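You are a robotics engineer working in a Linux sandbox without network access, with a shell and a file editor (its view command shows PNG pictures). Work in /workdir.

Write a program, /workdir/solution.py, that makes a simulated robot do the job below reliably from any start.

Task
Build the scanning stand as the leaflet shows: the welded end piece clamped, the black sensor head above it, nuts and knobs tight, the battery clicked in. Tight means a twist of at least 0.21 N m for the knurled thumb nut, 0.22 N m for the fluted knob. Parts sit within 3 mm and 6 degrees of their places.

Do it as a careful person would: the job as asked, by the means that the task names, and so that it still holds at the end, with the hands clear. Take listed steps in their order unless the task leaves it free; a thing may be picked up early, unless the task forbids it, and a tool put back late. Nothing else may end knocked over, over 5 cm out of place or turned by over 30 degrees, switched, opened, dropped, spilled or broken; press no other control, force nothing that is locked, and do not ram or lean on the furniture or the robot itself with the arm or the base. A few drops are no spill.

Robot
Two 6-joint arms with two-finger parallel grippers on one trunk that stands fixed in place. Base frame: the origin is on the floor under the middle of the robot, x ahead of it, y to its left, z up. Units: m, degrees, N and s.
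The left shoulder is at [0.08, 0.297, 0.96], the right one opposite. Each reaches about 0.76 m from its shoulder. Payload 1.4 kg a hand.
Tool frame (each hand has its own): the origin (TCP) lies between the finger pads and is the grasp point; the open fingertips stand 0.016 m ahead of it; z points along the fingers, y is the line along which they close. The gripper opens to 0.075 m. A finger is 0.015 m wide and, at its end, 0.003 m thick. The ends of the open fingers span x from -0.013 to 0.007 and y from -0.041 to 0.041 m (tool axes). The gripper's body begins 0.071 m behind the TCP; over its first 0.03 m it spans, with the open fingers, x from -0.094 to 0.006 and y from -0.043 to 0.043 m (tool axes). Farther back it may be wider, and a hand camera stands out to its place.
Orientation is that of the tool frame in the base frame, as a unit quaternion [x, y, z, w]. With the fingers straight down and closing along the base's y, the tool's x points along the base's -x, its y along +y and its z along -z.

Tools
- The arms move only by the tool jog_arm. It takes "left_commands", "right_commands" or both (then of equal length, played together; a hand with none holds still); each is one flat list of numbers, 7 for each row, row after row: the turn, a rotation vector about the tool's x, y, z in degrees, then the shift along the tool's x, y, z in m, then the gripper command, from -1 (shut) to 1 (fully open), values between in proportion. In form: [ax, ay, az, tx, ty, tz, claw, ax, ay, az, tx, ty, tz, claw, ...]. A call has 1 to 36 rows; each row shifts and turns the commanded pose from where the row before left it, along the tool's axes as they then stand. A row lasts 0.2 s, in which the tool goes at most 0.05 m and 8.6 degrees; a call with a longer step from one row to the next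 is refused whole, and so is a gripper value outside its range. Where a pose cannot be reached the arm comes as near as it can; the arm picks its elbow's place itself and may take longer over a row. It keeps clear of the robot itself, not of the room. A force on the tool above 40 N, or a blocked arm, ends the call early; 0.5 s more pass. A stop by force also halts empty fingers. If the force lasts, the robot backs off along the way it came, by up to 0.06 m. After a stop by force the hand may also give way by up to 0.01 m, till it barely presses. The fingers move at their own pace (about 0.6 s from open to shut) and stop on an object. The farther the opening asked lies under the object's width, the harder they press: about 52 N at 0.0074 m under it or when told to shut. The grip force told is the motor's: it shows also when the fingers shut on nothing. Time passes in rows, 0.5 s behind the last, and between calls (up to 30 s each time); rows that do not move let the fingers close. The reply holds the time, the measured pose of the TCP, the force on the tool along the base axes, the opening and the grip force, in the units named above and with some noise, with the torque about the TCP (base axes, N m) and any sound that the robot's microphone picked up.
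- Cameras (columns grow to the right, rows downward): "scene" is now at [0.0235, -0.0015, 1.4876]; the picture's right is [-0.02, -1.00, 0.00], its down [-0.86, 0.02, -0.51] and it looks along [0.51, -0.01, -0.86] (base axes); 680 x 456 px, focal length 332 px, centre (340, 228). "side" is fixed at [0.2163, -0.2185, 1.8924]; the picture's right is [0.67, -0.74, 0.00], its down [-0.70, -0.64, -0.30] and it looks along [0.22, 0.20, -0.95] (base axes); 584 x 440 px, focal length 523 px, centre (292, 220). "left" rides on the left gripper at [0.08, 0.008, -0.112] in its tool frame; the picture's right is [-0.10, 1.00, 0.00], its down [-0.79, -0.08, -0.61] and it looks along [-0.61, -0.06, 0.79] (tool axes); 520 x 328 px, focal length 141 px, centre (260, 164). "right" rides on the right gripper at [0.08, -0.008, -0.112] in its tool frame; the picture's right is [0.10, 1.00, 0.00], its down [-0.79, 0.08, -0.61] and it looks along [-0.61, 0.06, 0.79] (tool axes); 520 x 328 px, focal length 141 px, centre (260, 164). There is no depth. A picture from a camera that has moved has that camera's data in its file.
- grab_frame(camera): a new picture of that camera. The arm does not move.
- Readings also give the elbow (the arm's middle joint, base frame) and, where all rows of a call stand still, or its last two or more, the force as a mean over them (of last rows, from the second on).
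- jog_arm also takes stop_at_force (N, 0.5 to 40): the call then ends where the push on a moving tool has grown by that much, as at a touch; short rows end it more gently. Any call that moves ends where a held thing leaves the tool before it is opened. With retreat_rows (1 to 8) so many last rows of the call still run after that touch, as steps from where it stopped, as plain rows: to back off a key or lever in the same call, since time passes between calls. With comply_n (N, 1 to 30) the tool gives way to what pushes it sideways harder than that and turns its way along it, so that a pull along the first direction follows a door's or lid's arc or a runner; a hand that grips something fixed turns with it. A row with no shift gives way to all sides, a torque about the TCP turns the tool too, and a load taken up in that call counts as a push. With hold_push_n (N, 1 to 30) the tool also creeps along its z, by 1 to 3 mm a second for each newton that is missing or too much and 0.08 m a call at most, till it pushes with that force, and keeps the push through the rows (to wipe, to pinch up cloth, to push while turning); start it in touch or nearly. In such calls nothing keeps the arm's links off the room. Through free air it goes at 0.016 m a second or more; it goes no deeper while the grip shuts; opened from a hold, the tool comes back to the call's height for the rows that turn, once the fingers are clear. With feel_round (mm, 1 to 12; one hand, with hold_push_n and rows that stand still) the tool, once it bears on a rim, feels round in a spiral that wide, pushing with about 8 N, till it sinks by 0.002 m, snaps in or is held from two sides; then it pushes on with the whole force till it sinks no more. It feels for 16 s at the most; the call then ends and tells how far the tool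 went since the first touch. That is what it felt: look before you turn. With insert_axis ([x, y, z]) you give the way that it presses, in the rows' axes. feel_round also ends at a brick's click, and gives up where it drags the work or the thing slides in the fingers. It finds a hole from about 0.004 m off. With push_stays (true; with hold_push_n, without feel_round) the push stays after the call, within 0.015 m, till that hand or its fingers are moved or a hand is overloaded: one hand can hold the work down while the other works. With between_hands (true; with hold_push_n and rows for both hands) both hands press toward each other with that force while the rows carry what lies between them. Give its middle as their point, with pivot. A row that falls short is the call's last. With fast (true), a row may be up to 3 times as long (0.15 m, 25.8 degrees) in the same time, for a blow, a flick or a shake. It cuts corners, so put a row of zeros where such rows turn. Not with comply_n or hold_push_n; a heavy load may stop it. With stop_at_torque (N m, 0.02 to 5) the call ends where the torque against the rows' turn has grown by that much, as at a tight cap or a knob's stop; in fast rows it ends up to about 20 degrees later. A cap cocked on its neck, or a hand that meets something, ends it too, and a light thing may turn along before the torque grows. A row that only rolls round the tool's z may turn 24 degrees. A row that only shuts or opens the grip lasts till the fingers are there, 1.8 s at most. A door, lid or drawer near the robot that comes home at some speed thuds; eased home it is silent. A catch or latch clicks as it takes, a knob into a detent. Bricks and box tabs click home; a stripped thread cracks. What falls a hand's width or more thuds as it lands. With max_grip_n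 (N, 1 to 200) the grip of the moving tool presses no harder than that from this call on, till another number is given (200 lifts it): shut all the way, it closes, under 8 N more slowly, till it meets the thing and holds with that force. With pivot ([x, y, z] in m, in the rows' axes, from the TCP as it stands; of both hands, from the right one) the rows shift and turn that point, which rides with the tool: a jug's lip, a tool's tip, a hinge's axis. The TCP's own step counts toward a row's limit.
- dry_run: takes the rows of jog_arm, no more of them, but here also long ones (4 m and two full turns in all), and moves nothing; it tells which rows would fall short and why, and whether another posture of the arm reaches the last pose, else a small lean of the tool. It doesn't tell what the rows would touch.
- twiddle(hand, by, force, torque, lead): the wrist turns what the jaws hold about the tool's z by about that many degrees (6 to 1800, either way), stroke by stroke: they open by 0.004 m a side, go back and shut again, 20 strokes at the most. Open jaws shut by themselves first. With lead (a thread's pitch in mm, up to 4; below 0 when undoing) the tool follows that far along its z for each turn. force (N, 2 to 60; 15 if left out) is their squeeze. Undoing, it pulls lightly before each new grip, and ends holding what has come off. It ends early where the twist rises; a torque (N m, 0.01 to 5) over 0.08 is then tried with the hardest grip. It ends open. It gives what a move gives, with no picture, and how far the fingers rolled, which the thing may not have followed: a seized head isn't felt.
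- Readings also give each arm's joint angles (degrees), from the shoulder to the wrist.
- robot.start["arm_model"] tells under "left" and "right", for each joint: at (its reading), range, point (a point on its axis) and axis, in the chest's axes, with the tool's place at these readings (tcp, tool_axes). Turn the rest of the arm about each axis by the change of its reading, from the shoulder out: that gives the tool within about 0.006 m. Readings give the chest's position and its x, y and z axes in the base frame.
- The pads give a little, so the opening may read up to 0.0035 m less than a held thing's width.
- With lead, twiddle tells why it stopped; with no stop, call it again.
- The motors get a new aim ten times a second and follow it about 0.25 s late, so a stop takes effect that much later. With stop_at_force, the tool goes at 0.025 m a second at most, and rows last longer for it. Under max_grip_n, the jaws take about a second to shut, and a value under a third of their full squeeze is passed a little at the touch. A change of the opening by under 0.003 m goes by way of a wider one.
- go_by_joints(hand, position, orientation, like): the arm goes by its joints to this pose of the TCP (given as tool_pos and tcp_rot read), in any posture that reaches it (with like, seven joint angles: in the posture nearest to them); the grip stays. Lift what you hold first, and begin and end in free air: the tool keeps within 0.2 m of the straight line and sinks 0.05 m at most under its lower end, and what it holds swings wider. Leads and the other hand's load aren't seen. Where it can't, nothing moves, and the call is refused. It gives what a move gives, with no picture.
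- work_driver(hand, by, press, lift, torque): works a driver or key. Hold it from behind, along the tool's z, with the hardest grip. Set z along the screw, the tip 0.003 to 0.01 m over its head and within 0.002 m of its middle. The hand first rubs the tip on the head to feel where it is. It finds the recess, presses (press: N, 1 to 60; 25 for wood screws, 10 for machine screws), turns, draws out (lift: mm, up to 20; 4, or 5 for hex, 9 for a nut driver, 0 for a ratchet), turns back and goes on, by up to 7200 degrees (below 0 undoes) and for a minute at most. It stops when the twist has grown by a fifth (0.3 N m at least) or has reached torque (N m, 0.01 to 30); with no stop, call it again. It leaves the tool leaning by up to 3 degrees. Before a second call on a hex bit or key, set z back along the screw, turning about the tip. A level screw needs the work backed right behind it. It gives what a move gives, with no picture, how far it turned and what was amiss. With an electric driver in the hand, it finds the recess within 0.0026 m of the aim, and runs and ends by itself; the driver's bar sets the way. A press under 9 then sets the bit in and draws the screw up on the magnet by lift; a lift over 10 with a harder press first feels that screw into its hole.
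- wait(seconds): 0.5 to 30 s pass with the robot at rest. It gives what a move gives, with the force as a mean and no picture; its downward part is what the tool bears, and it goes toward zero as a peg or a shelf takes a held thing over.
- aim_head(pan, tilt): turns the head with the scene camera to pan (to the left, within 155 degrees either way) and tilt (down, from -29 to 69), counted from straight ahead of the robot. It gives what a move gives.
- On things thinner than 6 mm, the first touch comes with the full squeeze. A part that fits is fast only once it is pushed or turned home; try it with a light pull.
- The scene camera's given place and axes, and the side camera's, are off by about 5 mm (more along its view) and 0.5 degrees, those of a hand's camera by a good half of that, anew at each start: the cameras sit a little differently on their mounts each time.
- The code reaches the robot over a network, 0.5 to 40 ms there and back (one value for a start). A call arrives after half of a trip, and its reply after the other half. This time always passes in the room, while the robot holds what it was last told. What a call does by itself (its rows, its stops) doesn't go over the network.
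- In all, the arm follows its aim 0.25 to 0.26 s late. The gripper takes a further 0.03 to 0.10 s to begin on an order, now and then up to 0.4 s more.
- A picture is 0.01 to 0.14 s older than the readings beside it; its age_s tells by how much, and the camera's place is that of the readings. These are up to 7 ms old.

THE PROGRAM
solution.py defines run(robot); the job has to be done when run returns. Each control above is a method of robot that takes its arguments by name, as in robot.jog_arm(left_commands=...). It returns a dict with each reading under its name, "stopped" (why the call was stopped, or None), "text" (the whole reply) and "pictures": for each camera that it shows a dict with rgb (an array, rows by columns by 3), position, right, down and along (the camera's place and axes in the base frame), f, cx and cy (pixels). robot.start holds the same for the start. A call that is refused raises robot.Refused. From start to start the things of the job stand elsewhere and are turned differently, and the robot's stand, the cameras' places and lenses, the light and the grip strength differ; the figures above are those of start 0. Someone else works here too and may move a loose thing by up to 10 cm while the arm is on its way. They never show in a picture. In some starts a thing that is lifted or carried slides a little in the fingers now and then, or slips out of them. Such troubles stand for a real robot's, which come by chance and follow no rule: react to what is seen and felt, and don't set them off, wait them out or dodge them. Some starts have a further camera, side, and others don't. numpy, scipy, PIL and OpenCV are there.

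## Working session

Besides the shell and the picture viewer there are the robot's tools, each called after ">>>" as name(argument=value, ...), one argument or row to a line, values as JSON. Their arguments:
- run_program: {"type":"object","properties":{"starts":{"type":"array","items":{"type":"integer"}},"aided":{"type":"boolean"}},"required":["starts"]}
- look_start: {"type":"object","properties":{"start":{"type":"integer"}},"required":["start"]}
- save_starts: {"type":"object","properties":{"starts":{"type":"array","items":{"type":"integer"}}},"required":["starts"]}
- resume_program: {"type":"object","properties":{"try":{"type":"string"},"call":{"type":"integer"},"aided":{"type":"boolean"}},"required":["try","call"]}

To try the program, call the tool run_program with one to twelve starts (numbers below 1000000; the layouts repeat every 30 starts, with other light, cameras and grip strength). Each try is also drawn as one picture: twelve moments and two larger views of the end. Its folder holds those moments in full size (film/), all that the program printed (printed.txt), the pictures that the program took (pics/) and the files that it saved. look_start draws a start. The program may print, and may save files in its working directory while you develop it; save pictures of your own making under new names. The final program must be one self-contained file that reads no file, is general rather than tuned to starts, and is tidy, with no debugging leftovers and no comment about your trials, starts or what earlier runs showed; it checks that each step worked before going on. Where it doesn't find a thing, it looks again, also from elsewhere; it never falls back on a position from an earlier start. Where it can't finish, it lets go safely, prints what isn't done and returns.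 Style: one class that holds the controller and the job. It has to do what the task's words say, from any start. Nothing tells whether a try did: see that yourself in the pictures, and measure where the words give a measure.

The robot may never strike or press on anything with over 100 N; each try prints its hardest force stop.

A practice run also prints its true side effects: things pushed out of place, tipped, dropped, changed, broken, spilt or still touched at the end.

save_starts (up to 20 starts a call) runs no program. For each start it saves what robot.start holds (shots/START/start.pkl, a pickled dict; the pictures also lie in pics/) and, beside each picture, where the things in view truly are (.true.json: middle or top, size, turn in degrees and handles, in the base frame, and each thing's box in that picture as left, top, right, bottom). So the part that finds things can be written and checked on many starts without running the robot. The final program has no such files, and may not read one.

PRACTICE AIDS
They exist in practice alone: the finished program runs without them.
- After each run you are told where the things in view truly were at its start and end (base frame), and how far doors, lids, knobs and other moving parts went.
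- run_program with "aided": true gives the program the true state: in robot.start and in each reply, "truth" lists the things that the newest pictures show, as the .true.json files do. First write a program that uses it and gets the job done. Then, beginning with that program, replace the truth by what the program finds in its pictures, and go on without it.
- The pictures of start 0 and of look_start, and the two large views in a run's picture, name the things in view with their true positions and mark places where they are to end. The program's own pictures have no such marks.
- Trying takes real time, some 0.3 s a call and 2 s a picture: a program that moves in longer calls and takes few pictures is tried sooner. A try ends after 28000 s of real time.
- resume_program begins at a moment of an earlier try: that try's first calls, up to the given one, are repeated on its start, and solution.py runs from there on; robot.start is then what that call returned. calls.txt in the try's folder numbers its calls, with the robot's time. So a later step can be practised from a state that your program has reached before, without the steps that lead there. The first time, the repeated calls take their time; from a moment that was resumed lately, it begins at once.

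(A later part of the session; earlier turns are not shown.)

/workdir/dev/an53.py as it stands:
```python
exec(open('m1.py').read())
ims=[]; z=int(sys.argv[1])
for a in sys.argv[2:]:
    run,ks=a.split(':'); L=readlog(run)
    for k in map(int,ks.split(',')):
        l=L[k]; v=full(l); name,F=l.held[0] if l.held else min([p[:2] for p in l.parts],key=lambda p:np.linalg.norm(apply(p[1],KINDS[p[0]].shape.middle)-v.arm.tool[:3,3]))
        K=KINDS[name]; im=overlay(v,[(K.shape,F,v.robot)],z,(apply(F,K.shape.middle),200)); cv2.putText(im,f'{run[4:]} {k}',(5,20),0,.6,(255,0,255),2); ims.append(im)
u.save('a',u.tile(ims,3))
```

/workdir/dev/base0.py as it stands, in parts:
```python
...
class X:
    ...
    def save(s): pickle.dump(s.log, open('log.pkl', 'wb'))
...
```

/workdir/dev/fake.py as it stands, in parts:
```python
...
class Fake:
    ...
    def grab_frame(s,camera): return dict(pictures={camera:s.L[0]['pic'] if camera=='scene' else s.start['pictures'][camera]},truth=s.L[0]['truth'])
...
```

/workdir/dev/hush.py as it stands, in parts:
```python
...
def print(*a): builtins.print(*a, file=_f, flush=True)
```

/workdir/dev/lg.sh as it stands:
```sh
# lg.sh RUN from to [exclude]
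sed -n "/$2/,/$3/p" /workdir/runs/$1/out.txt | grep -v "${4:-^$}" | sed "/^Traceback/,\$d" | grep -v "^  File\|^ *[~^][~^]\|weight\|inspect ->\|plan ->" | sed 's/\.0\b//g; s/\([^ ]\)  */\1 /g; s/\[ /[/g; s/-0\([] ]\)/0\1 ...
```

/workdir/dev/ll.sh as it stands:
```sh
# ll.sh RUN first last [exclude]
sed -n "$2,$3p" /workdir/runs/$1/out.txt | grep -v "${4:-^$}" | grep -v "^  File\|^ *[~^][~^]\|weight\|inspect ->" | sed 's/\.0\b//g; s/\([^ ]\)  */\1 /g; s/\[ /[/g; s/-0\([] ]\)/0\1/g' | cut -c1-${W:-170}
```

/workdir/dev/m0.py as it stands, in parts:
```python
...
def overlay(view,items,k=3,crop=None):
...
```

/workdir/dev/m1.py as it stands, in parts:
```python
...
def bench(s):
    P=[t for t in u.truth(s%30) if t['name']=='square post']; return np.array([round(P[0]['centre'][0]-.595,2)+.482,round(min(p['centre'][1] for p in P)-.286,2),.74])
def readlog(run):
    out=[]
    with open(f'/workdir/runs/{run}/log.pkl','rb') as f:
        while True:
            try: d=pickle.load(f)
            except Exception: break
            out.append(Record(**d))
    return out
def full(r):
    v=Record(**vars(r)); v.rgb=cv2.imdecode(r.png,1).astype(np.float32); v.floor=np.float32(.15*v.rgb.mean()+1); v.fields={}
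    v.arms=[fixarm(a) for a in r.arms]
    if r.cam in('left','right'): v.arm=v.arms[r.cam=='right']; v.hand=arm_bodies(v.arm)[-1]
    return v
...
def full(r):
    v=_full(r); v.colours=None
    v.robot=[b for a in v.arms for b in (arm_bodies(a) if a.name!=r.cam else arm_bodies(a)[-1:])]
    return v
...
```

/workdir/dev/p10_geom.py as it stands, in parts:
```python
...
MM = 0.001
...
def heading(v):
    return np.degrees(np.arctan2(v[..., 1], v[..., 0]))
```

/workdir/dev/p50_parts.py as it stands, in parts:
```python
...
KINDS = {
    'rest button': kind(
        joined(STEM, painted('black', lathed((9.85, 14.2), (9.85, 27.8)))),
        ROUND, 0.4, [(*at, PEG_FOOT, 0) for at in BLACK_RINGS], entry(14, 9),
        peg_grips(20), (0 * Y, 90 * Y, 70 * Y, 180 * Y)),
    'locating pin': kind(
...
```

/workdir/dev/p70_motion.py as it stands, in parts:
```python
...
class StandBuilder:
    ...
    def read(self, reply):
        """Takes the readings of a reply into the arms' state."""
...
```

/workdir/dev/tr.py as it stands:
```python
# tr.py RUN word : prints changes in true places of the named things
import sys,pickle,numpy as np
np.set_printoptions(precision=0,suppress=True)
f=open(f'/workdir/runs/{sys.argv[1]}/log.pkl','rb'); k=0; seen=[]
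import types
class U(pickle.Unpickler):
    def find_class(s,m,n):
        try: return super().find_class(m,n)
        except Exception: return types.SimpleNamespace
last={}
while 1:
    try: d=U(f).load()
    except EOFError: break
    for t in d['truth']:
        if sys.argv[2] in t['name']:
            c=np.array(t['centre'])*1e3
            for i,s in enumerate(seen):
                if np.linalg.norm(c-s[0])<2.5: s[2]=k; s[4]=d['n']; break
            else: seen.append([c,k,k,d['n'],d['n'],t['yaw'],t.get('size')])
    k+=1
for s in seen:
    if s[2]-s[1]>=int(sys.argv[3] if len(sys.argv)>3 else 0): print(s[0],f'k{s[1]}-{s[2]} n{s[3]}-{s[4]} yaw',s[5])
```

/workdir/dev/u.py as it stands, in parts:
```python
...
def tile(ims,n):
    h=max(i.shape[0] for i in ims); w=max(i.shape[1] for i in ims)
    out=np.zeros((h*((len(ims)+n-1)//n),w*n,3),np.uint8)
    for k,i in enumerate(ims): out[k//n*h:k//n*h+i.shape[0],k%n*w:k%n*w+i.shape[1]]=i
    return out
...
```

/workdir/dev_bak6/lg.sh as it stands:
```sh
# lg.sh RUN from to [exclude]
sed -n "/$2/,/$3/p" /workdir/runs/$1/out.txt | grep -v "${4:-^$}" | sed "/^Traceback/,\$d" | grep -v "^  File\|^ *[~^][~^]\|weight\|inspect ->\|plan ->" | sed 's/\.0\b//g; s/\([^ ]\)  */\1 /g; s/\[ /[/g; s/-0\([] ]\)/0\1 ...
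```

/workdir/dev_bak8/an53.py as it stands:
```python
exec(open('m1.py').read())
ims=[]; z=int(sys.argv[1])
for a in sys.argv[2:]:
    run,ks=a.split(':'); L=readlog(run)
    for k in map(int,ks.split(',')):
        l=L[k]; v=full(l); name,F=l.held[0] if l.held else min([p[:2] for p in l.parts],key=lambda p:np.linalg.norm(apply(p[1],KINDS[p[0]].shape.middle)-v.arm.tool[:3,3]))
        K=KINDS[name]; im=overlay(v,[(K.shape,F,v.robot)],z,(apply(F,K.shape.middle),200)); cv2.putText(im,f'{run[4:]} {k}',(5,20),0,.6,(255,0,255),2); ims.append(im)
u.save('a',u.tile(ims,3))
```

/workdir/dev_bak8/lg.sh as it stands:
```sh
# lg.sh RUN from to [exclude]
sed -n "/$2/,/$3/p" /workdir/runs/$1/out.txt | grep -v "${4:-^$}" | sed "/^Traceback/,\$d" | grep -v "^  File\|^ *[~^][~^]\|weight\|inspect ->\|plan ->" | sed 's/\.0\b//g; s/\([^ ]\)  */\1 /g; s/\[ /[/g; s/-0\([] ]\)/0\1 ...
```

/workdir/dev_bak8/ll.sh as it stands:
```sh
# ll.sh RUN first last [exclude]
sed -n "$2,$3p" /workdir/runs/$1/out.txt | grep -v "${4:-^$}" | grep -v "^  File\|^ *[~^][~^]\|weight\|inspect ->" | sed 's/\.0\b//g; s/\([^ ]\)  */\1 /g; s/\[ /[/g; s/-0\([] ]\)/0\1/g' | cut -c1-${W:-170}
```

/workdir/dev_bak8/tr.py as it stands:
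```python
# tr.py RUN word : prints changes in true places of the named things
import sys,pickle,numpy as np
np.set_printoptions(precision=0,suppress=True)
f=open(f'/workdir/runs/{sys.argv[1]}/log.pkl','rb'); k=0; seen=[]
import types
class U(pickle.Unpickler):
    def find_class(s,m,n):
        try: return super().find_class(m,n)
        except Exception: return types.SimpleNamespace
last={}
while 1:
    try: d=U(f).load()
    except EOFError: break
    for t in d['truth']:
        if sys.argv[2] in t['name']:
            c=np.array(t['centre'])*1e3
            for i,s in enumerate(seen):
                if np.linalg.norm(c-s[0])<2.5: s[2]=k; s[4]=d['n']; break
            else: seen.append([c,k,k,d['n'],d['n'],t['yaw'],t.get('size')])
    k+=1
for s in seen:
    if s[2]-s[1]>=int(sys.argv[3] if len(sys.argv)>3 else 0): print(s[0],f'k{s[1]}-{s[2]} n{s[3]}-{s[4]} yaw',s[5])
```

```bash
cd /workdir/dev; n=$(grep -n "not on its stud" ../runs/031_start36/out.txt | head -1 | cut -d: -f1); W=190 sh ll.sh 031_start36 $((n-26)) $((n+12)) | grep -v "look#" ; python3 tr.py 031_start36 nut 0 | tail -8; grep -n "" ../runs/031_start36/calls.txt | sed -n '1p;2p' | cut -c1-200
```

```text
  release n735 t1373 left
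    b [0 0 0] > [-1.6 -2.5 1.3 -1.3 0.5 0.2] 3.2
  confirm n738 t1376 left knurled thumb nut
    sitting knurled thumb nut True score 1.01 found 0.94/126 [-0.1 -0.1 0.1 0.3 -0.1 0] true-mine [0 0 0.5] yaw 136
  screw n739 t1376 knurled thumb nut [0 84 49 0 0 0]
    height 7.5 t1392 [(0.797, 125), (0.805, 136)]
    height 6.6 t1409 [(0.797, 125), (0.804, -82)]
    height 5.8 t1425 [(0.797, 125), (0.803, 63)]
    height 5.1 t1441 [(0.797, 125), (0.802, -159)]
    height 4.3 t1457 [(0.797, 125), (0.802, -21)]
    height 3.6 t1474 [(0.797, 125), (0.801, 114)]
    height 2.9 t1490 [(0.797, 125), (0.8, -113)]
    height 2 t1507 [(0.797, 125), (0.799, 28)]
    height 1.2 t1524 [(0.797, 125), (0.798, 172)]
    height 0.4 t1541 [(0.797, 125), (0.798, -44)]
    RAISED screw RuntimeError('the knurled thumb nut is not on its stud') 
recover n791 t1542 
CHECKPOINT 795 real 2054 cpu 357
fit_part n795 t1547 knurled thumb nut 1
  survey n795 t1547 knurled thumb nut
    scene#179
    inspect n805 t1568 knurled thumb nut
      RAISED inspect LookupError('the knurled thumb nut is not where it was') 
[ 482. -184.  802.] k153-156 n655-670 yaw 174.0
[ 482. -184.  799.] k157-504 n675-1973 yaw -58.0
[649. 157. 760.] k164-164 n718-718 yaw 166.0
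[485. -17. 828.] k165-165 n721-721 yaw 136.0
[484. -13. 819.] k166-166 n724-724 yaw 136.0
[482. -16. 805.] k167-171 n734-755 yaw 136.0
[482. -16. 802.] k172-175 n760-775 yaw -159.0
[482. -16. 799.] k176-504 n780-1973 yaw 28.0
1:1 0.8 s go_by_joints
2:2 3.7 s jog_arm
```

```bash
cd /workdir/dev; sed -n '783,792p' ../runs/031_start36/calls.txt | tr '\n' ';'; echo; for r in 46 56; do for n in $(grep -n "not between" ../runs/031_start$r/out.txt | cut -d: -f1); do W=210 sh ll.sh 031_start$r $((n-10)) $((n+1)) "plan"; echo; done; done; python3 tr.py 031_start46 clamp 0 | head -8
```

```text
783 1516.5 s jog_arm;784 1523.8 s jog_arm;785 1523.8 s grab_frame;786 1525.3 s jog_arm;787 1532.2 s jog_arm;788 1533.3 s jog_arm;789 1540.6 s jog_arm;790 1540.6 s grab_frame;791 1541.8 s jog_arm;792 1543.0 s jog_arm;
    look#72 l
    measured strap clamp [-18 376 -0.1 -0.4 -1 89.6] 2.7 true-mine [-0.8 -0.9 0.6] yaw -90
  pick n320 t487 strap clamp left grip[-5.4 0 34.7 -179.4 0 14.1] -> [-132.1 -224.3 -6 -20.6 13.8 111.1] seat None c0 q[-60.3 67.9 -40 -57.5 -3.9 -5.4]
    look#73 l
    track -> found 0.96/145 amt [-0.1 -0.2 0.3 -0.1 -0.1 0.1]
    look#74 l
    track -> found 0.93/150 amt [0 0.1 0.2 0 0 0.1]
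    RAISED pick RuntimeError('the strap clamp is not between the fingers') 
recover n327 t506 

    look#79 l [0.1 -0.4 0.5 -0.2 -0.1 0]
    measured strap clamp [-18.1 375.5 0.3 -0.9 -1.1 89.6] 2.7 true-mine [-0.6 -0.5 0.2] yaw -90
  pick n346 t539 strap clamp left grip[-5.4 0 34.7 -179.4 0 14.1] -> [-158 -232.4 -6 -20.6 13.8 111.1] seat None c0 q[-63.1 66.3 -36.8 -59.2 -2.3 -3]
    look#80 l
    track -> found 0.97/135 amt [0.3 0 -0.2 0 0 -0.1]
    look#81 l
    track -> found 0.97/133 amt [-0.2 -0.3 0.1 0.1 0 0.1]
    RAISED pick RuntimeError('the strap clamp is not between the fingers') 
recover n353 t555 

    look#68 r [-0.1 -1 -1.2 0.1 0.1 0.1]
    measured welded end piece [-75.9 -373.7 1.1 0 0.6 171.7] 1.7 true-mine [-0.1 0.5 -1.4] yaw -8
  pick n297 t481 welded end piece right grip[1.6 9.5 31.8 -179.4 0 14.1] -> [0 0 36 0 0 -90] seat 0 c0 q[26.9 53.9 -24.9 -32.5 8.5 62.8]
    look#69 r [-0.4 0.1 -0.7 0 0 0]
    track -> found 0.59/279 amt [0 0.3 -0.3 0 -0.2 0.1]
    look#70 r [0.2 -0.3 0 0.1 0 0]
    track -> found 0.61/276 amt [0 0.3 0.1 0 -0.2 0]
    RAISED pick RuntimeError('the welded end piece is not between the fingers') 
recover n306 t491 

[463. 375. 754.] k0-88 n7-377 yaw -90.0
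[517. 375. 754.] k0-103 n7-446 yaw -90.0
[460. 375. 785.] k89-89 n383-383 yaw -90.0
[ 421. -121.  786.] k90-90 n386-386 yaw -91.0
[ 423. -118.  768.] k91-94 n397-405 yaw -89.0
[ 420. -119.  800.] k95-95 n409-409 yaw -89.0
[483. -82. 815.] k96-96 n412-412 yaw -91.0
[483. -85. 807.] k97-97 n415-415 yaw -91.0
```

```bash
cd /workdir; sed -n '322,329p' runs/031_start46/calls.txt | tr '\n' ';'; sed -n '300,308p' runs/031_start56/calls.txt | tr '\n' ';'; cat > solution.py <<'E'
def run(robot):
    def show(r): print({k:v for k,v in r.items() if 'gap' in k or 'gripper' in k or k in('t','stopped')}, [l for l in r['text'].split('\n') if not l.startswith(('left_','right_','chest','head','t:'))])
    show(robot.start)
    for c in ('left','right'): robot.grab_frame(camera=c)
    show(robot.wait(seconds=1))
E
```

```text
322 497.5 s jog_arm;323 497.5 s grab_frame;324 498.8 s jog_arm;325 498.8 s grab_frame;326 499.8 s jog_arm;327 505.6 s jog_arm;328 507.5 s jog_arm;329 509.4 s jog_arm;300 484.9 s grab_frame;301 486.4 s jog_arm;302 486.5 s grab_frame;303 487.8 s jog_arm;304 488.8 s jog_arm;305 489.7 s jog_arm;306 491.1 s jog_arm;307 492.2 s jog_arm;308 493.4 s jog_arm;
```

>>> resume_program(
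  try="031_start46",
  call=327,
  aided=true,
)

```text
start 46: the program ran to its end; ended at 507 s after 3 calls; force stops 0; side effects: none; picture: runs/032_start46/film.png
truly, at the start (base frame, m): rest button middle [0.725, 0.264, 0.754], turned -170.0 degrees; rest button middle [0.269, 0.073, 0.754], turned 22.0 degrees; rest button middle [0.323, 0.454, 0.754], turned 66.0 degrees; locating pin middle [0.457, 0.237, 0.761], turned 60.0 degrees; locating pin middle [0.299, 0.196, 0.761], turned -154.0 degrees; reference target middle [0.677, 0.226, 0.768], turned 36.0 degrees; reference target middle [0.272, 0.246, 0.768], turned -133.0 degrees; welded end piece middle [0.397, -0.286, 0.761], turned -154.0 degrees; strap clamp middle [0.463, 0.375, 0.754], turned -90.0 degrees; strap clamp middle [0.517, 0.375, 0.754], turned -90.0 degrees; square post middle [0.595, 0.35, 0.83], turned -90.0 degrees; square post middle [0.595, 0.286, 0.83], turned -90.0 degrees; sensor bridge middle [0.326, 0.0, 0.762], turned -90.0 degrees; black sensor head middle [0.798, -0.332, 0.78], turned 32.0 degrees; knurled thumb nut middle [0.386, 0.519, 0.748], turned -11.0 degrees; knurled thumb nut middle [0.626, 0.227, 0.748], turned -67.0 degrees
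truly, at the end (base frame, m): rest button middle [0.509, 0.05, 0.762], turned -143.0 degrees; rest button middle [0.509, -0.05, 0.762], turned 115.0 degrees; rest button middle [0.455, 0.0, 0.762], turned 112.0 degrees; locating pin middle [0.455, -0.05, 0.768], turned -79.0 degrees; locating pin middle [0.455, 0.05, 0.768], turned 74.0 degrees; reference target middle [0.677, 0.226, 0.768], turned 36.0 degrees; reference target middle [0.272, 0.246, 0.768], turned -133.0 degrees; welded end piece middle [0.482, 0.0, 0.797], turned -90.0 degrees; strap clamp middle [0.463, 0.375, 0.754], turned -90.0 degrees; strap clamp middle [0.517, 0.375, 0.754], turned -90.0 degrees; square post middle [0.595, 0.35, 0.83], turned -90.0 degrees; square post middle [0.595, 0.286, 0.83], turned -90.0 degrees; sensor bridge middle [0.326, 0.0, 0.762], turned -90.0 degrees; black sensor head middle [0.798, -0.332, 0.78], turned 32.0 degrees; knurled thumb nut middle [0.386, 0.519, 0.748], turned -11.0 degrees; knurled thumb nut middle [0.626, 0.227, 0.748], turned -67.0 degrees
{'stopped': None, 't': 505.6, 'left_finger_gap': 0.0391, 'left_gripper_force': 57.3, 'right_finger_gap': 0.0559, 'right_gripper_force': 0.2} ["left joints allow a turn about the tool's z of: [20.0, -220.0]"]
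{'stopped': None, 't': 507.1, 'left_finger_gap': 0.0391, 'left_gripper_force': 56.7, 'right_finger_gap': 0.0559, 'right_gripper_force': 0.1} []
```

```bash
cd /workdir; ls runs/032_start46/pics; rm -f v/*; python3 -c "
import cv2,glob
f=sorted(glob.glob('runs/032_start46/pics/*left.png'))[-1]
im=cv2.imread(f)[40:230,150:370]; cv2.imwrite('v/b.png',cv2.resize(im,None,fx=4,fy=4,interpolation=cv2.INTER_CUBIC))"; cd dev; python3 an53.py 4 031_start46:73,74,80,81; n=$(grep -n "not between" ../runs/031_start46/out.txt | tail -1| cut -d: -f1); W=200 sh ll.sh 031_start46 $n $((n+40)) | grep "pick\|place"
```

```text
369_left.json
369_left.png
370_right.json
370_right.png
    RAISED pick RuntimeError('the strap clamp is not between the fingers') 
  pick n372 t589 strap clamp left grip[-5.4 0 34.7 -179.4 0 14.1] -> [-61.9 -124.6 16 -16.5 16.5 88.9] seat None c0 q[-45.7 59 -28.3 -53.1 -20.7 -39.3]
  place n382 t606 gap 21.3 force [0.2 0.1 -3] hold err [-1.2 0 -0.4 0 0 0]
```

View /workdir/v/b.png

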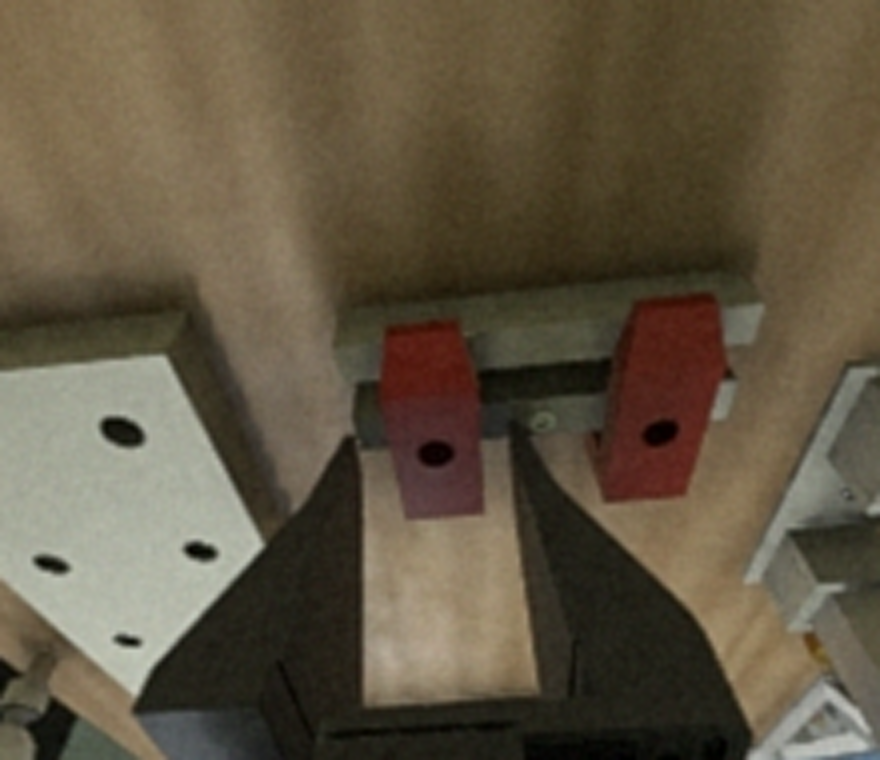

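View /workdir/v/a.png

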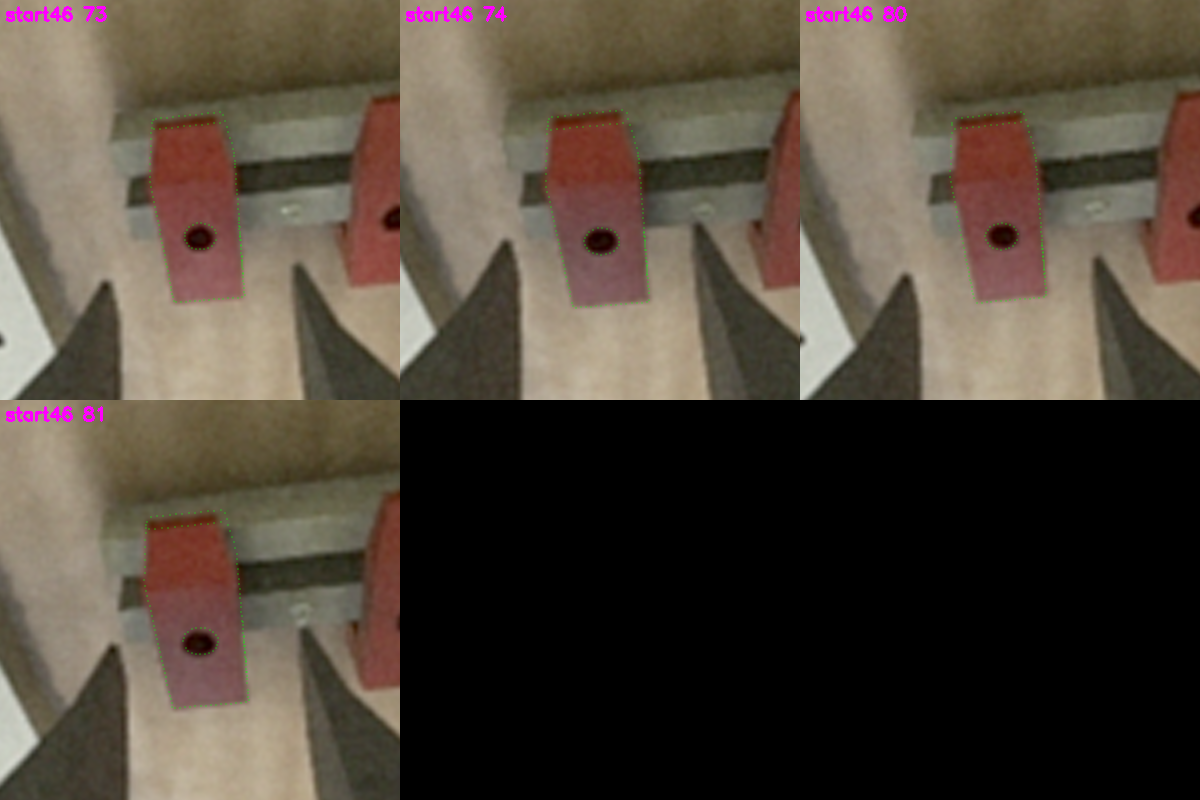

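>>> resume_program(
  try="031_start56",
  call=306,
  aided=true,
)

```text
start 56: the program ran to its end; ended at 493 s after 3 calls; force stops 0; side effects: ss piece is still touched; picture: runs/033_start56/film.png
truly, at the start (base frame, m): rest button middle [0.722, 0.294, 0.754], turned -79.0 degrees; rest button middle [0.57, 0.107, 0.754], turned -165.0 degrees; rest button middle [0.519, 0.118, 0.754], turned 114.0 degrees; locating pin middle [0.43, 0.281, 0.761], turned -103.0 degrees; locating pin middle [0.54, 0.206, 0.761], turned -38.0 degrees; reference target middle [0.571, 0.309, 0.768], turned -16.0 degrees; reference target middle [0.741, 0.218, 0.768], turned 51.0 degrees; welded end piece middle [0.406, -0.473, 0.761], turned -8.0 degrees; strap clamp middle [0.463, 0.275, 0.754], turned -90.0 degrees; strap clamp middle [0.517, 0.275, 0.754], turned -90.0 degrees; square post middle [0.595, 0.25, 0.83], turned -90.0 degrees; square post middle [0.595, 0.186, 0.83], turned -90.0 degrees; sensor bridge middle [0.284, -0.043, 0.758], turned -90.0 degrees; black sensor head middle [0.81, -0.379, 0.78], turned 135.0 degrees; knurled thumb nut middle [0.487, 0.373, 0.748], turned 160.0 degrees; knurled thumb nut middle [0.558, 0.372, 0.748], turned -64.0 degrees
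truly, at the end (base frame, m): rest button middle [0.455, -0.1, 0.762], turned -93.0 degrees; rest button middle [0.509, -0.15, 0.762], turned 174.0 degrees; rest button middle [0.509, -0.05, 0.762], turned -178.0 degrees; locating pin middle [0.455, -0.05, 0.768], turned -142.0 degrees; locating pin middle [0.455, -0.15, 0.768], turned -60.0 degrees; reference target middle [0.571, 0.309, 0.768], turned -16.0 degrees; reference target middle [0.741, 0.218, 0.768], turned 51.0 degrees; welded end piece middle [0.407, -0.468, 0.761], turned -8.0 degrees; strap clamp middle [0.463, 0.275, 0.754], turned -90.0 degrees; strap clamp middle [0.517, 0.275, 0.754], turned -90.0 degrees; square post middle [0.595, 0.25, 0.83], turned -90.0 degrees; square post middle [0.595, 0.186, 0.83], turned -90.0 degrees; sensor bridge middle [0.284, -0.043, 0.758], turned -90.0 degrees; black sensor head middle [0.81, -0.379, 0.78], turned 135.0 degrees; knurled thumb nut middle [0.487, 0.373, 0.748], turned 160.0 degrees; knurled thumb nut middle [0.558, 0.372, 0.748], turned -64.0 degrees
{'stopped': None, 't': 491.1, 'left_finger_gap': 0.0264, 'left_gripper_force': 0.1, 'right_finger_gap': 0.0022, 'right_gripper_force': 59.4} ["right joints allow a turn about the tool's z of: [140.0, -100.0]"]
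{'stopped': None, 't': 492.6, 'left_finger_gap': 0.0264, 'left_gripper_force': 0.0, 'right_finger_gap': 0.0022, 'right_gripper_force': 59.0} []
```

```bash
cd /workdir;  rm -f v/*; python3 -c "
import cv2,glob
f=sorted(glob.glob('runs/033_start56/pics/*right.png'))[-1]
im=cv2.imread(f)[20:240,110:410]; cv2.imwrite('v/b.png',cv2.resize(im,None,fx=2.5,fy=2.5,interpolation=cv2.INTER_CUBIC))"; cd dev; python3 an53.py 2 031_start56:67,68,69,70
```

```text
(no output)
```

```bash
cd /workdir; python3 -c "
import cv2,numpy as np
a=cv2.imread('v/a.png');b=cv2.imread('v/b.png'); a[400:,400:945]=cv2.resize(b,(545,400)); cv2.imwrite('v/a.png',a)"
```

```text
(no output)
```

View /workdir/v/a.png

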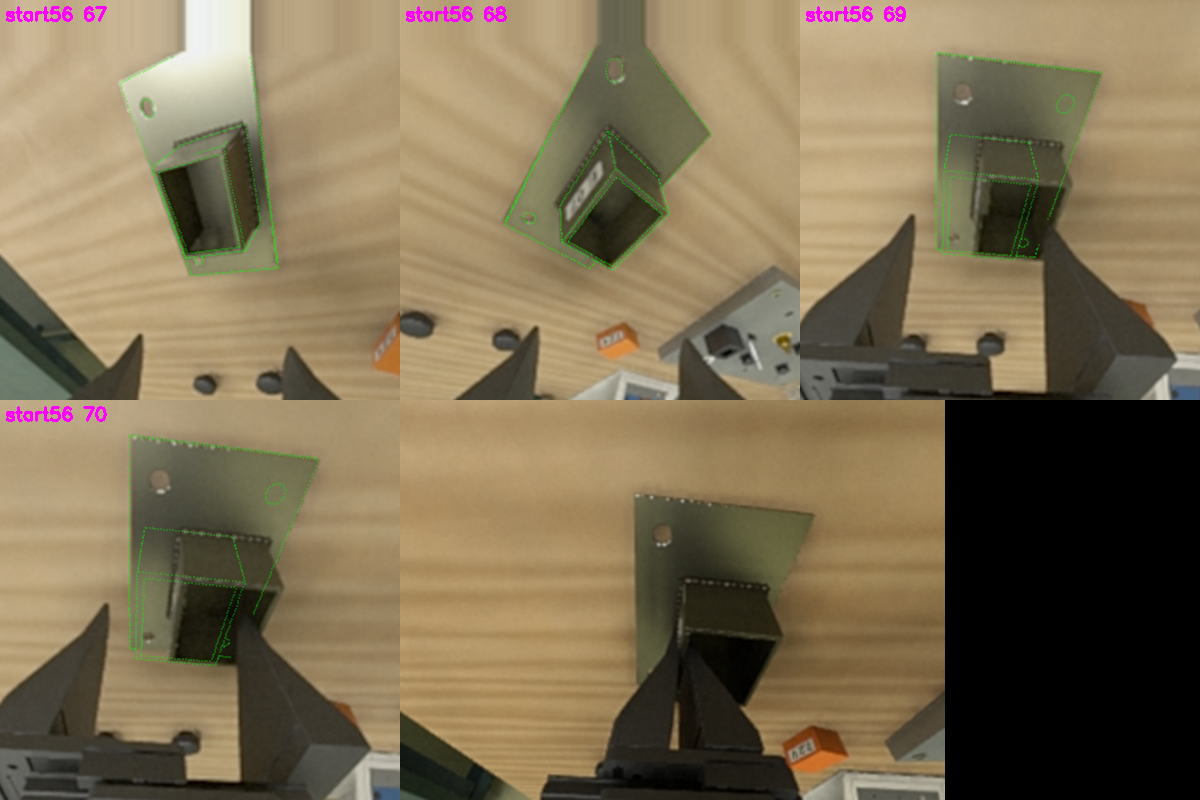

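>>> resume_program(
  try="031_start36",
  call=791,
)

```text
start 36: the program ran to its end; ended at 1543 s after 3 calls; force stops 0; side effects: ss strap0 is still touched; picture: runs/034_start36/film.png
truly, at the start (base frame, m): rest button middle [0.288, 0.389, 0.754], turned -98.0 degrees; rest button middle [0.479, 0.135, 0.754], turned 153.0 degrees; rest button middle [0.776, 0.193, 0.754], turned -60.0 degrees; locating pin middle [0.277, 0.196, 0.761], turned 97.0 degrees; locating pin middle [0.607, 0.358, 0.761], turned 14.0 degrees; reference target middle [0.278, 0.24, 0.768], turned -66.0 degrees; reference target middle [0.654, 0.094, 0.768], turned 91.0 degrees; welded end piece middle [0.469, -0.487, 0.761], turned 144.0 degrees; strap clamp middle [0.333, 0.333, 0.746], turned -177.0 degrees; strap clamp middle [0.656, 0.03, 0.746], turned -84.0 degrees; square post middle [0.595, 0.25, 0.83], turned -90.0 degrees; square post middle [0.595, 0.186, 0.83], turned -90.0 degrees; sensor bridge middle [0.326, -0.1, 0.762], turned -90.0 degrees; black sensor head middle [0.463, -0.313, 0.78], turned -84.0 degrees; knurled thumb nut middle [0.279, 0.135, 0.748], turned 140.0 degrees; knurled thumb nut middle [0.651, 0.157, 0.748], turned 167.0 degrees
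truly, at the end (base frame, m): rest button middle [0.509, -0.15, 0.762], turned 33.0 degrees; rest button middle [0.509, -0.05, 0.762], turned -61.0 degrees; locating pin middle [0.455, -0.15, 0.768], turned -71.0 degrees; locating pin middle [0.455, -0.05, 0.768], turned -31.0 degrees; reference target middle [0.278, 0.24, 0.768], turned -66.0 degrees; reference target middle [0.663, 0.309, 0.768], turned 60.0 degrees; welded end piece middle [0.482, -0.1, 0.797], turned -90.0 degrees; strap clamp middle [0.484, -0.019, 0.776], turned 97.0 degrees; strap clamp middle [0.481, -0.181, 0.775], turned -90.0 degrees; square post middle [0.52, 0.447, 0.826], turned -22.0 degrees; square post middle [0.4, 0.445, 0.826], turned -22.0 degrees; sensor bridge middle [0.326, -0.1, 0.762], turned -90.0 degrees; black sensor head middle [0.463, -0.313, 0.78], turned -84.0 degrees; knurled thumb nut middle [0.482, -0.184, 0.797], turned 125.0 degrees; knurled thumb nut middle [0.482, -0.016, 0.798], turned -43.0 degrees; fluted knob middle [0.582, -0.348, 0.751], turned 28.0 degrees
{'stopped': None, 't': 1541.8, 'left_finger_gap': 0.038, 'left_gripper_force': 0.0, 'right_finger_gap': 0.0366, 'right_gripper_force': 45.9} ["right joints allow a turn about the tool's z of: [30.0, 0.0]"]
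{'stopped': None, 't': 1543.5, 'left_finger_gap': 0.038, 'left_gripper_force': 0.0, 'right_finger_gap': 0.0363, 'right_gripper_force': 46.2} []
```

```bash
cd /workdir/dev; cat > fin.py <<'E'
# fin.py RUN... : last true poses against the seats
exec(open('m1.py').read())
MID={'rest button':22,'locating pin':28,'welded end piece':57,'strap clamp':35.5,'knurled thumb nut':57,'reference target':36,'square post':108.5,'sensor bridge':182,'fluted knob':193,'black sensor head':200,'battery':248.5}
for run in sorted(sum([glob.glob(f'/workdir/runs/{a}*') for a in sys.argv[1:]],[])):
    run=run.split('/')[-1]; L=readlog(run); B=bench(int(run.split('t')[-1])); out=[]
    for name,K in KINDS.items():
        for i,S in enumerate(K.seats):
            at=np.r_[S[:2,3],MID[name]*MM]; last=None
            for l in L:
                for t in l.truth:
                    if name.split()[-1] in t['name'] and np.linalg.norm(np.array(t['centre'])-B-at)<.02: last=t
            if last is None: out.append(f'{name.split()[-1][:3]}{i}:-'); continue
            d=(np.array(last['centre'])-B-at)*1e3; per=360/len(K.twins) if name!='strap clamp' else 180
            y=0 if K.round else (last['yaw']-heading(S[:3,0])+per/2)%per-per/2
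            if np.linalg.norm(d)>1.6 or abs(y)>2.5: out.append(f'{name.split()[-1][:3]}{i}:{d.round().astype(int).tolist()}{y:+.0f}'.replace(' ',''))
    print(run,*out)
E
python3 fin.py 031; python3 - <<'E'
exec(open('/workdir/dev/m1.py').read())
L=readlog('031_start36'); print([(k,[t['yaw'] for t in l.truth if 'clamp' in t['name']]) for k,l in enumerate(L) if 165<k<182])
E
```

```text
031_start30 cla1:[-1,0,0]-3 kno0:- kno1:- hea0:[2,-1,1]+0 bat0:-
031_start32 kno0:- kno1:- bat0:-
031_start34 cla1:- nut0:- nut1:- tar0:- tar1:- pos0:- pos1:- bri0:- kno0:- kno1:- hea0:- bat0:-
031_start35 cla0:- cla1:- nut0:- nut1:- tar0:- tar1:- pos0:- pos1:- bri0:- kno0:- kno1:- hea0:- bat0:-
031_start36 cla1:[1,0,1]+3 tar0:- tar1:- pos0:- pos1:- bri0:- kno0:- kno1:- hea0:- bat0:-
031_start37 pos1:- bri0:- kno0:- kno1:- hea0:- bat0:-
031_start44 pos1:- bri0:- kno0:- kno1:- hea0:- bat0:-
031_start46 kno0:- kno1:- hea0:- bat0:-
031_start48 kno0:- kno1:- bat0:-
031_start52 kno0:- kno1:- bat0:-
031_start53 kno0:- kno1:- bat0:-
031_start56 cla1:[1,0,0]+4 bri0:- kno0:- kno1:- hea0:- bat0:-
[(166, [90.0, -90.0]), (167, [90.0, -90.0]), (168, [90.0, -90.0]), (169, [90.0, -90.0]), (170, [90.0, -90.0]), (171, [90.0, -90.0]), (172, [90.0, -90.0]), (173, [90.0, -90.0]), (174, [90.0, -90.0]), (175, [90.0, -90.0]), (176, [93.0, -90.0]), (177, [93.0, -90.0]), (178, [96.0, -90.0]), (179, [93.0, -90.0]), (180, [93.0, -90.0]), (181, [93.0, -90.0])]
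```

```bash
cd /workdir/dev; W=175 sh lg.sh 031_start53 "fit_part.*bridge" "does not sit" "look#\|plan\|track" | head -64
```

```text
fit_part n1095 t1879 sensor bridge 0
  inspect n1095 t1879 sensor bridge
    measured sensor bridge [-151.2 -4.3 4.9 -2.1 -0.9 89.6] 2.1 true-mine [-4.6 4.2 9.2] yaw -90
  pick n1101 t1888 sensor bridge left grip[2.4 0 16.8 0 -162 0] -> [0 0 174 0 0 90] seat 0 c0 q[-19.9 42.7 -25.9 -22.4 -17.5 110.6]
  place n1109 t1899 gap 55.8 force [0.2 -0.2 -5.6] hold err [-0.4 0 -1.3 0 -0.2 0]
  hold found 0.49/200 amt [-0.8 0.8 0.4 2.3 -1] > [-154.5 -2.9 -138.1 2.6 6.5 -179.3] -5.6
  hold found 0.48/201 amt [-0.1 0.3 0.2 0.4 -0.2] > [-0.5 1.3 31.9 -0.7 0.2 0.1] -5.6
  insert n1113 t1907 left [0 0 174 0 0 90]
    hook n1113 t1907 left [0 0 195 0 0 90]
      hold found 0.51/201 amt [-0.1 0.2 0.1 0.3 -0.1] > [-2.6 -0.2 27.7 -0.3 -8.2 0.1] -1.6
      b [0 0 -2.5] > [-3.9 -1 20.9 -0.2 -8.1 -0.2] -1.8
      b [0.5 0.1 -2.5] > [-3.6 -1.3 21 -0.3 -8 -0.1] -1.9
      b [1 0.2 -2.5] > [-2.5 -1 20.5 -0.5 -8.2 0] -0.8
      b [1.5 0.2 -2.5] > [-1.7 -1.4 20.9 -0.5 -8.6 0.1] -2.6
      b [2 0.4 -2.5] > [0.8 -2.2 21.5 -0.4 -9 0] -0.2
      b [2.3 1 -2.5] > [4 -0.7 21.6 -0.2 -9.2 -0.3] -4.2
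      b [3 0.4 -2.5] > [5.4 -1.1 21.9 -0.2 -9.1 -0.5] -3.8
      b [3.4 0.8 -2.5] > [7.1 -0.8 22 -0.1 -9.3 -0.9] -4.1
      b [3.9 0.6 -2.5] > [17.7 -1.8 24.8 -0.4 -11.1 -0.2] -2.4
      hook -> False
    b [0 0 -2.5] > [16.2 -0.1 25.8 1.3 -0.5 0.1] -7.9
    hold found 0.44/200 amt [-0.2 -0.5 0.3 0.9 -0.7] > [16.3 -0.1 25.9 0.4 -0.6 0.3] -7.9
    hook n1130 t1924 left [0.4 0 195 0 0 90]
      hold found 0.54/215 amt [1.6 1.3 0.1 2.5 -0.1] > [-3.1 -1.3 28.1 -2.4 -8 -0.1] -1.8
      b [0 0 -2.5] > [-2.6 -0.7 25.2 -0.3 -8.1 0.1] -1.9
      b [0.5 0 -2.5] > [-2 -1.5 25 -0.4 -8.3 -0.1] -1.8
      b [1 0.2 -2.5] > [-0.4 -1 25.4 -0.4 -8.6 0.1] -2.3
      b [1.5 0.2 -2.5] > [2.6 0.8 23.5 0.3 -8.5 0.3] -2.3
      b [2 -0.3 -2.5] > [4.3 0.7 20.5 0.5 -8.7 -0.3] -2.3
      b [2.5 -0.4 -2.5] > [5.5 0.5 20 0.3 -9 -0.6] -1.5
      b [3 -0.3 -2.5] > [6.7 -0.9 19.6 0.2 -9.1 -0.9] 0.3
      b [3.4 0.6 -2.5] > [8.1 0.3 19.5 0.5 -9.3 -1.2] -2.3
      b [4 -0.3 -2.5] > [8.2 -0.2 19.6 0.3 -9.2 -1.2] -3.3
      b [4.5 0.2 -2.5] > [9.2 0.2 19.5 0.4 -9.4 -1.5] -3.3
      hook -> True
    sink n1144 t1938 left [0 0 174 0 0 90]
      b [0 0 -3.5] > [6.4 3.4 15.6 1.8 -0.6 -1] -7.1
      b [0 0 -3.5] > [4 3.6 9.3 1.1 0.2 -0.8] 1.2
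      b [0 0 -3.5] > [2.5 2.8 1.9 0.6 0.5 -0.7] -1.4
      b [0 0 -3.5] > [1.4 2.6 -1.1 0.5 0.3 -0.7] 3.3
    b [0 0 -2.5] > [1.9 3.7 -1.2 0.3 -0.2 -0.6] 1.6
    hold found 0.49/215 amt [0.3 0.9 0.2 1.7 -0.6] > [1.5 3.4 -2.3 -1.2 -0.1 -0.4] 1.6
    b [0 0 -8] > [1.2 3.9 -2.7 -0.8 0 -0.4] -1.4
  release n1151 t1947 left
    b [0 0 0] > [2.2 4.3 -1.5 -1.2 -0.2 -0.2] -1.2
    !! n1153 None | left hand out of reach, approached as far as the arm can: row 1 (row 1: the arm can't take that pose from this posture; short by 0 m and 3 degrees)
    !! n1154 None | left hand out of reach, approached as far as the arm can: row 3 (row 3: joint 4 at its end (1 is at the shoulder); short by 0.006 m and 0 degrees)
  confirm n1154 t1951 left sensor bridge
    sitting sensor bridge False score 1.12 found 0.40/544 [1.7 -0.9 6 2.8 0.4 0.2] true-mine [3 -2 11] yaw 89
    RAISED confirm RuntimeError('the sensor bridge does not sit in its place') 
fit_part n1163 t1963 sensor bridge 0
  inspect n1163 t1963 sensor bridge
    measured sensor bridge [6.5 -1.4 176.3 -2.4 -9.8 89] 2.1 true-mine [-2.5 0 8.8] yaw 89
  pick n1169 t1971 sensor bridge left grip[-3.2 0 6.6 0 144 0] -> [0 0 174 0 0 -90] seat 0 c0 q[-23.4 42.1 -25.9 -31.8 -33.4 -62.1]
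  place n1179 t1983 gap 55.8 force [-3.8 1 -5.7] hold err [-0.3 0 1.1 0 -0.1 0]
  hold found 0.43/210 amt [-1.1 0.8 0.9 -0.2 0.6] > [7.6 -1.7 34.3 4.4 -7.4 -1.3] -5.7
  hold found 0.43/197 amt [-0.6 -0.7 -0.2 0.3 -0.9] > [-0.3 -0.3 34.9 0.5 0.1 0.4] -5
  insert n1183 t1985 left [0 0 174 0 0 -90]
    hook n1183 t1985 left [0 0 195 0 0 -90]
      hold found 0.41/191 amt [-0.2 -0.5 -0.3 0.4 -0.7] > [-4.1 0.2 24.7 0.6 -7.6 0.3] -4.1
      b [0 0 -2.5] > [-5.8 4.4 18.4 0.7 -6.8 0.3] -1.5
      b [0.5 -0.2 -2.5] > [-3.4 0.8 16.3 0.1 -8.2 -0.2] 2.2
      hook -> True
    sink n1189 t1991 left [0 0 174 0 0 -90]
```

```bash
cd /workdir/dev; grep -h "measured sensor bridge\|sitting sensor bridge" ../runs/031_*/out.txt | sed 's/  */ /g' | cut -c1-150; sed -n '/fit_part.*bridge/,/fit_part.*knob/p' ../runs/031_start53/out.txt | grep -o "look#[0-9]*\|^ *inspect\|^ *confirm\|^ *pick" | tr -d ' ' | tr '\n' ' '; cat an53.py
```

```text
 measured sensor bridge [-156.0 0.4 14.0 -0.6 0.0 89.9] 2.6 true-mine [ 0.0 -0.5 -0.0] yaw -90.0
 sitting sensor bridge True score 1.57 found 0.89/570 [ 0.3 0.8 -0.6 -0.1 0.5 -0.4] true-mine [ 0.0 -0.0 0.0] yaw -90.0
 measured sensor bridge [-156.9 50.3 5.3 -3.4 0.2 101.9] 2.2 true-mine [-4.8 1.4 8.7] yaw 104.0
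 sitting sensor bridge True score 1.57 found 0.85/573 [-1.2 -0.1 0.5 0.1 0.6 0.0] true-mine [ 0.0 -1.0 0.0] yaw -90.0
 measured sensor bridge [-150.6 -3.9 1.6 -1.6 0.4 89.2] 2.1 true-mine [-5.3 3.7 12.4] yaw -90.0
 sitting sensor bridge False score 1.36 found 0.78/539 [-2.4 -1.5 7.4 -4.2 -5.6 -0.9] true-mine [-3.0 0.0 11.0] yaw -91.0
 measured sensor bridge [ -2.4 -2.4 182.0 1.8 -8.1 -90.7] 2.1 true-mine [0.3 1.9 3.0] yaw -91.0
 sitting sensor bridge False score 0.98 found 0.57/525 [-0.6 1.4 5.3 1.2 1.3 -0.0] true-mine [ 0.0 -4.0 11.0] yaw -90.0
 measured sensor bridge [ -0.6 -1.8 174.9 0.2 -0.1 90.8] 2.1 true-mine [ 0.6 -2.2 10.1] yaw -90.0
 measured sensor bridge [-160.5 -7.3 11.5 -5.0 -4.8 91.1] 2.1 true-mine [0.4 1.3 2.6] yaw -89.0
 sitting sensor bridge True score 1.61 found 0.92/534 [ 0.8 1.1 -1.6 -0.0 0.3 -0.0] true-mine [1.0 1.0 0.0] yaw -90.0
 measured sensor bridge [-156.0 -0.0 12.9 0.3 0.0 90.0] 2.9 true-mine [-0.1 0.0 1.1] yaw -90.0
 sitting sensor bridge True score 1.34 found 0.91/547 [ 0.3 0.1 -1.2 -0.1 0.3 -0.0] true-mine [-0.0 0.0 0.0] yaw -90.0
 measured sensor bridge [-155.4 0.5 10.7 -3.7 -4.0 90.0] 2.9 true-mine [ 0.1 -0.5 3.3] yaw -90.0
 measured sensor bridge [-135.3 3.5 7.2 -1.6 -0.4 89.6] 2.5 true-mine [-4.5 1.4 6.8] yaw -90.0
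 sitting sensor bridge True score 1.52 found 0.91/543 [ 0.4 -1.5 -1.0 -0.1 0.5 0.2] true-mine [ 0.0 -1.0 0.0] yaw -90.0
 measured sensor bridge [-151.2 -4.3 4.9 -2.1 -0.9 89.6] 2.1 true-mine [-4.6 4.2 9.2] yaw -90.0
 sitting sensor bridge False score 1.12 found 0.40/544 [ 1.7 -0.9 6.0 2.8 0.4 0.2] true-mine [ 3.0 -2.0 11.0] yaw 89.0
 measured sensor bridge [ 6.5 -1.4 176.3 -2.4 -9.8 89.0] 2.1 true-mine [-2.5 0.0 8.8] yaw 89.0
 sitting sensor bridge False score 1.45 found 0.76/562 [ 0.5 -0.3 -4.7 -0.2 0.2 -0.3] true-mine [ 0.0 -0.0 0.0] yaw 90.0
 measured sensor bridge [ 1.2 -0.6 171.1 0.0 0.2 -89.9] 2.1 true-mine [-1.2 0.6 2.9] yaw 90.0
 sitting sensor bridge True score 1.40 found 0.80/530 [ 0.3 0.1 -1.8 0.1 1.3 0.0] true-mine [-1.0 -0.0 0.0] yaw 90.0
inspect look#217 look#218 inspect pick look#219 look#220 look#221 look#222 look#223 look#224 look#225 look#226 confirm look#227 look#228 inspect look#229 look#230 inspect pick look#231 look#232 look#233 look#234 look#235 look#236 confirm look#237 look#238 inspect look#239 look#240 inspect pick look#241 look#242 look#243 look#244 look#245 look#246 confirm look#247 look#248 exec(open('m1.py').read())
ims=[]; z=int(sys.argv[1])
for a in sys.argv[2:]:
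    run,ks=a.split(':'); L=readlog(run)
    for k in map(int,ks.split(',')):
        l=L[k]; v=full(l); name,F=l.held[0] if l.held else min([p[:2] for p in l.parts],key=lambda p:np.linalg.norm(apply(p[1],KINDS[p[0]].shape.middle)-v.arm.tool[:3,3]))
        K=KINDS[name]; im=overlay(v,[(K.shape,F,v.robot)],z,(apply(F,K.shape.middle),200)); cv2.putText(im,f'{run[4:]} {k}',(5,20),0,.6,(255,0,255),2); ims.append(im)
u.save('a',u.tile(ims,3))
```

```bash
cd /workdir/dev; cat > an63.py <<'E'
# an63.py word RUN:k,k : whole pictures with that part's outline
exec(open('m1.py').read())
ims=[]
for a in sys.argv[2:]:
    run,ks=a.split(':'); L=readlog(run)
    for k in map(int,ks.split(',')):
        l=L[k]; v=full(l); im=overlay(v,[(KINDS[p[0]].shape,p[1],v.robot) for p in l.parts if sys.argv[1] in p[0]],2)
        im=cv2.resize(im,(676,426),interpolation=cv2.INTER_AREA); cv2.putText(im,f'{run[4:]} {k}',(5,20),0,.6,(255,0,255),2); ims.append(im)
u.save('a',u.tile(ims,3))
E
rm -f ../v/*; python3 an63.py bridge 031_start53:217,218,220,222,227,228
```

```text
(no output)
```

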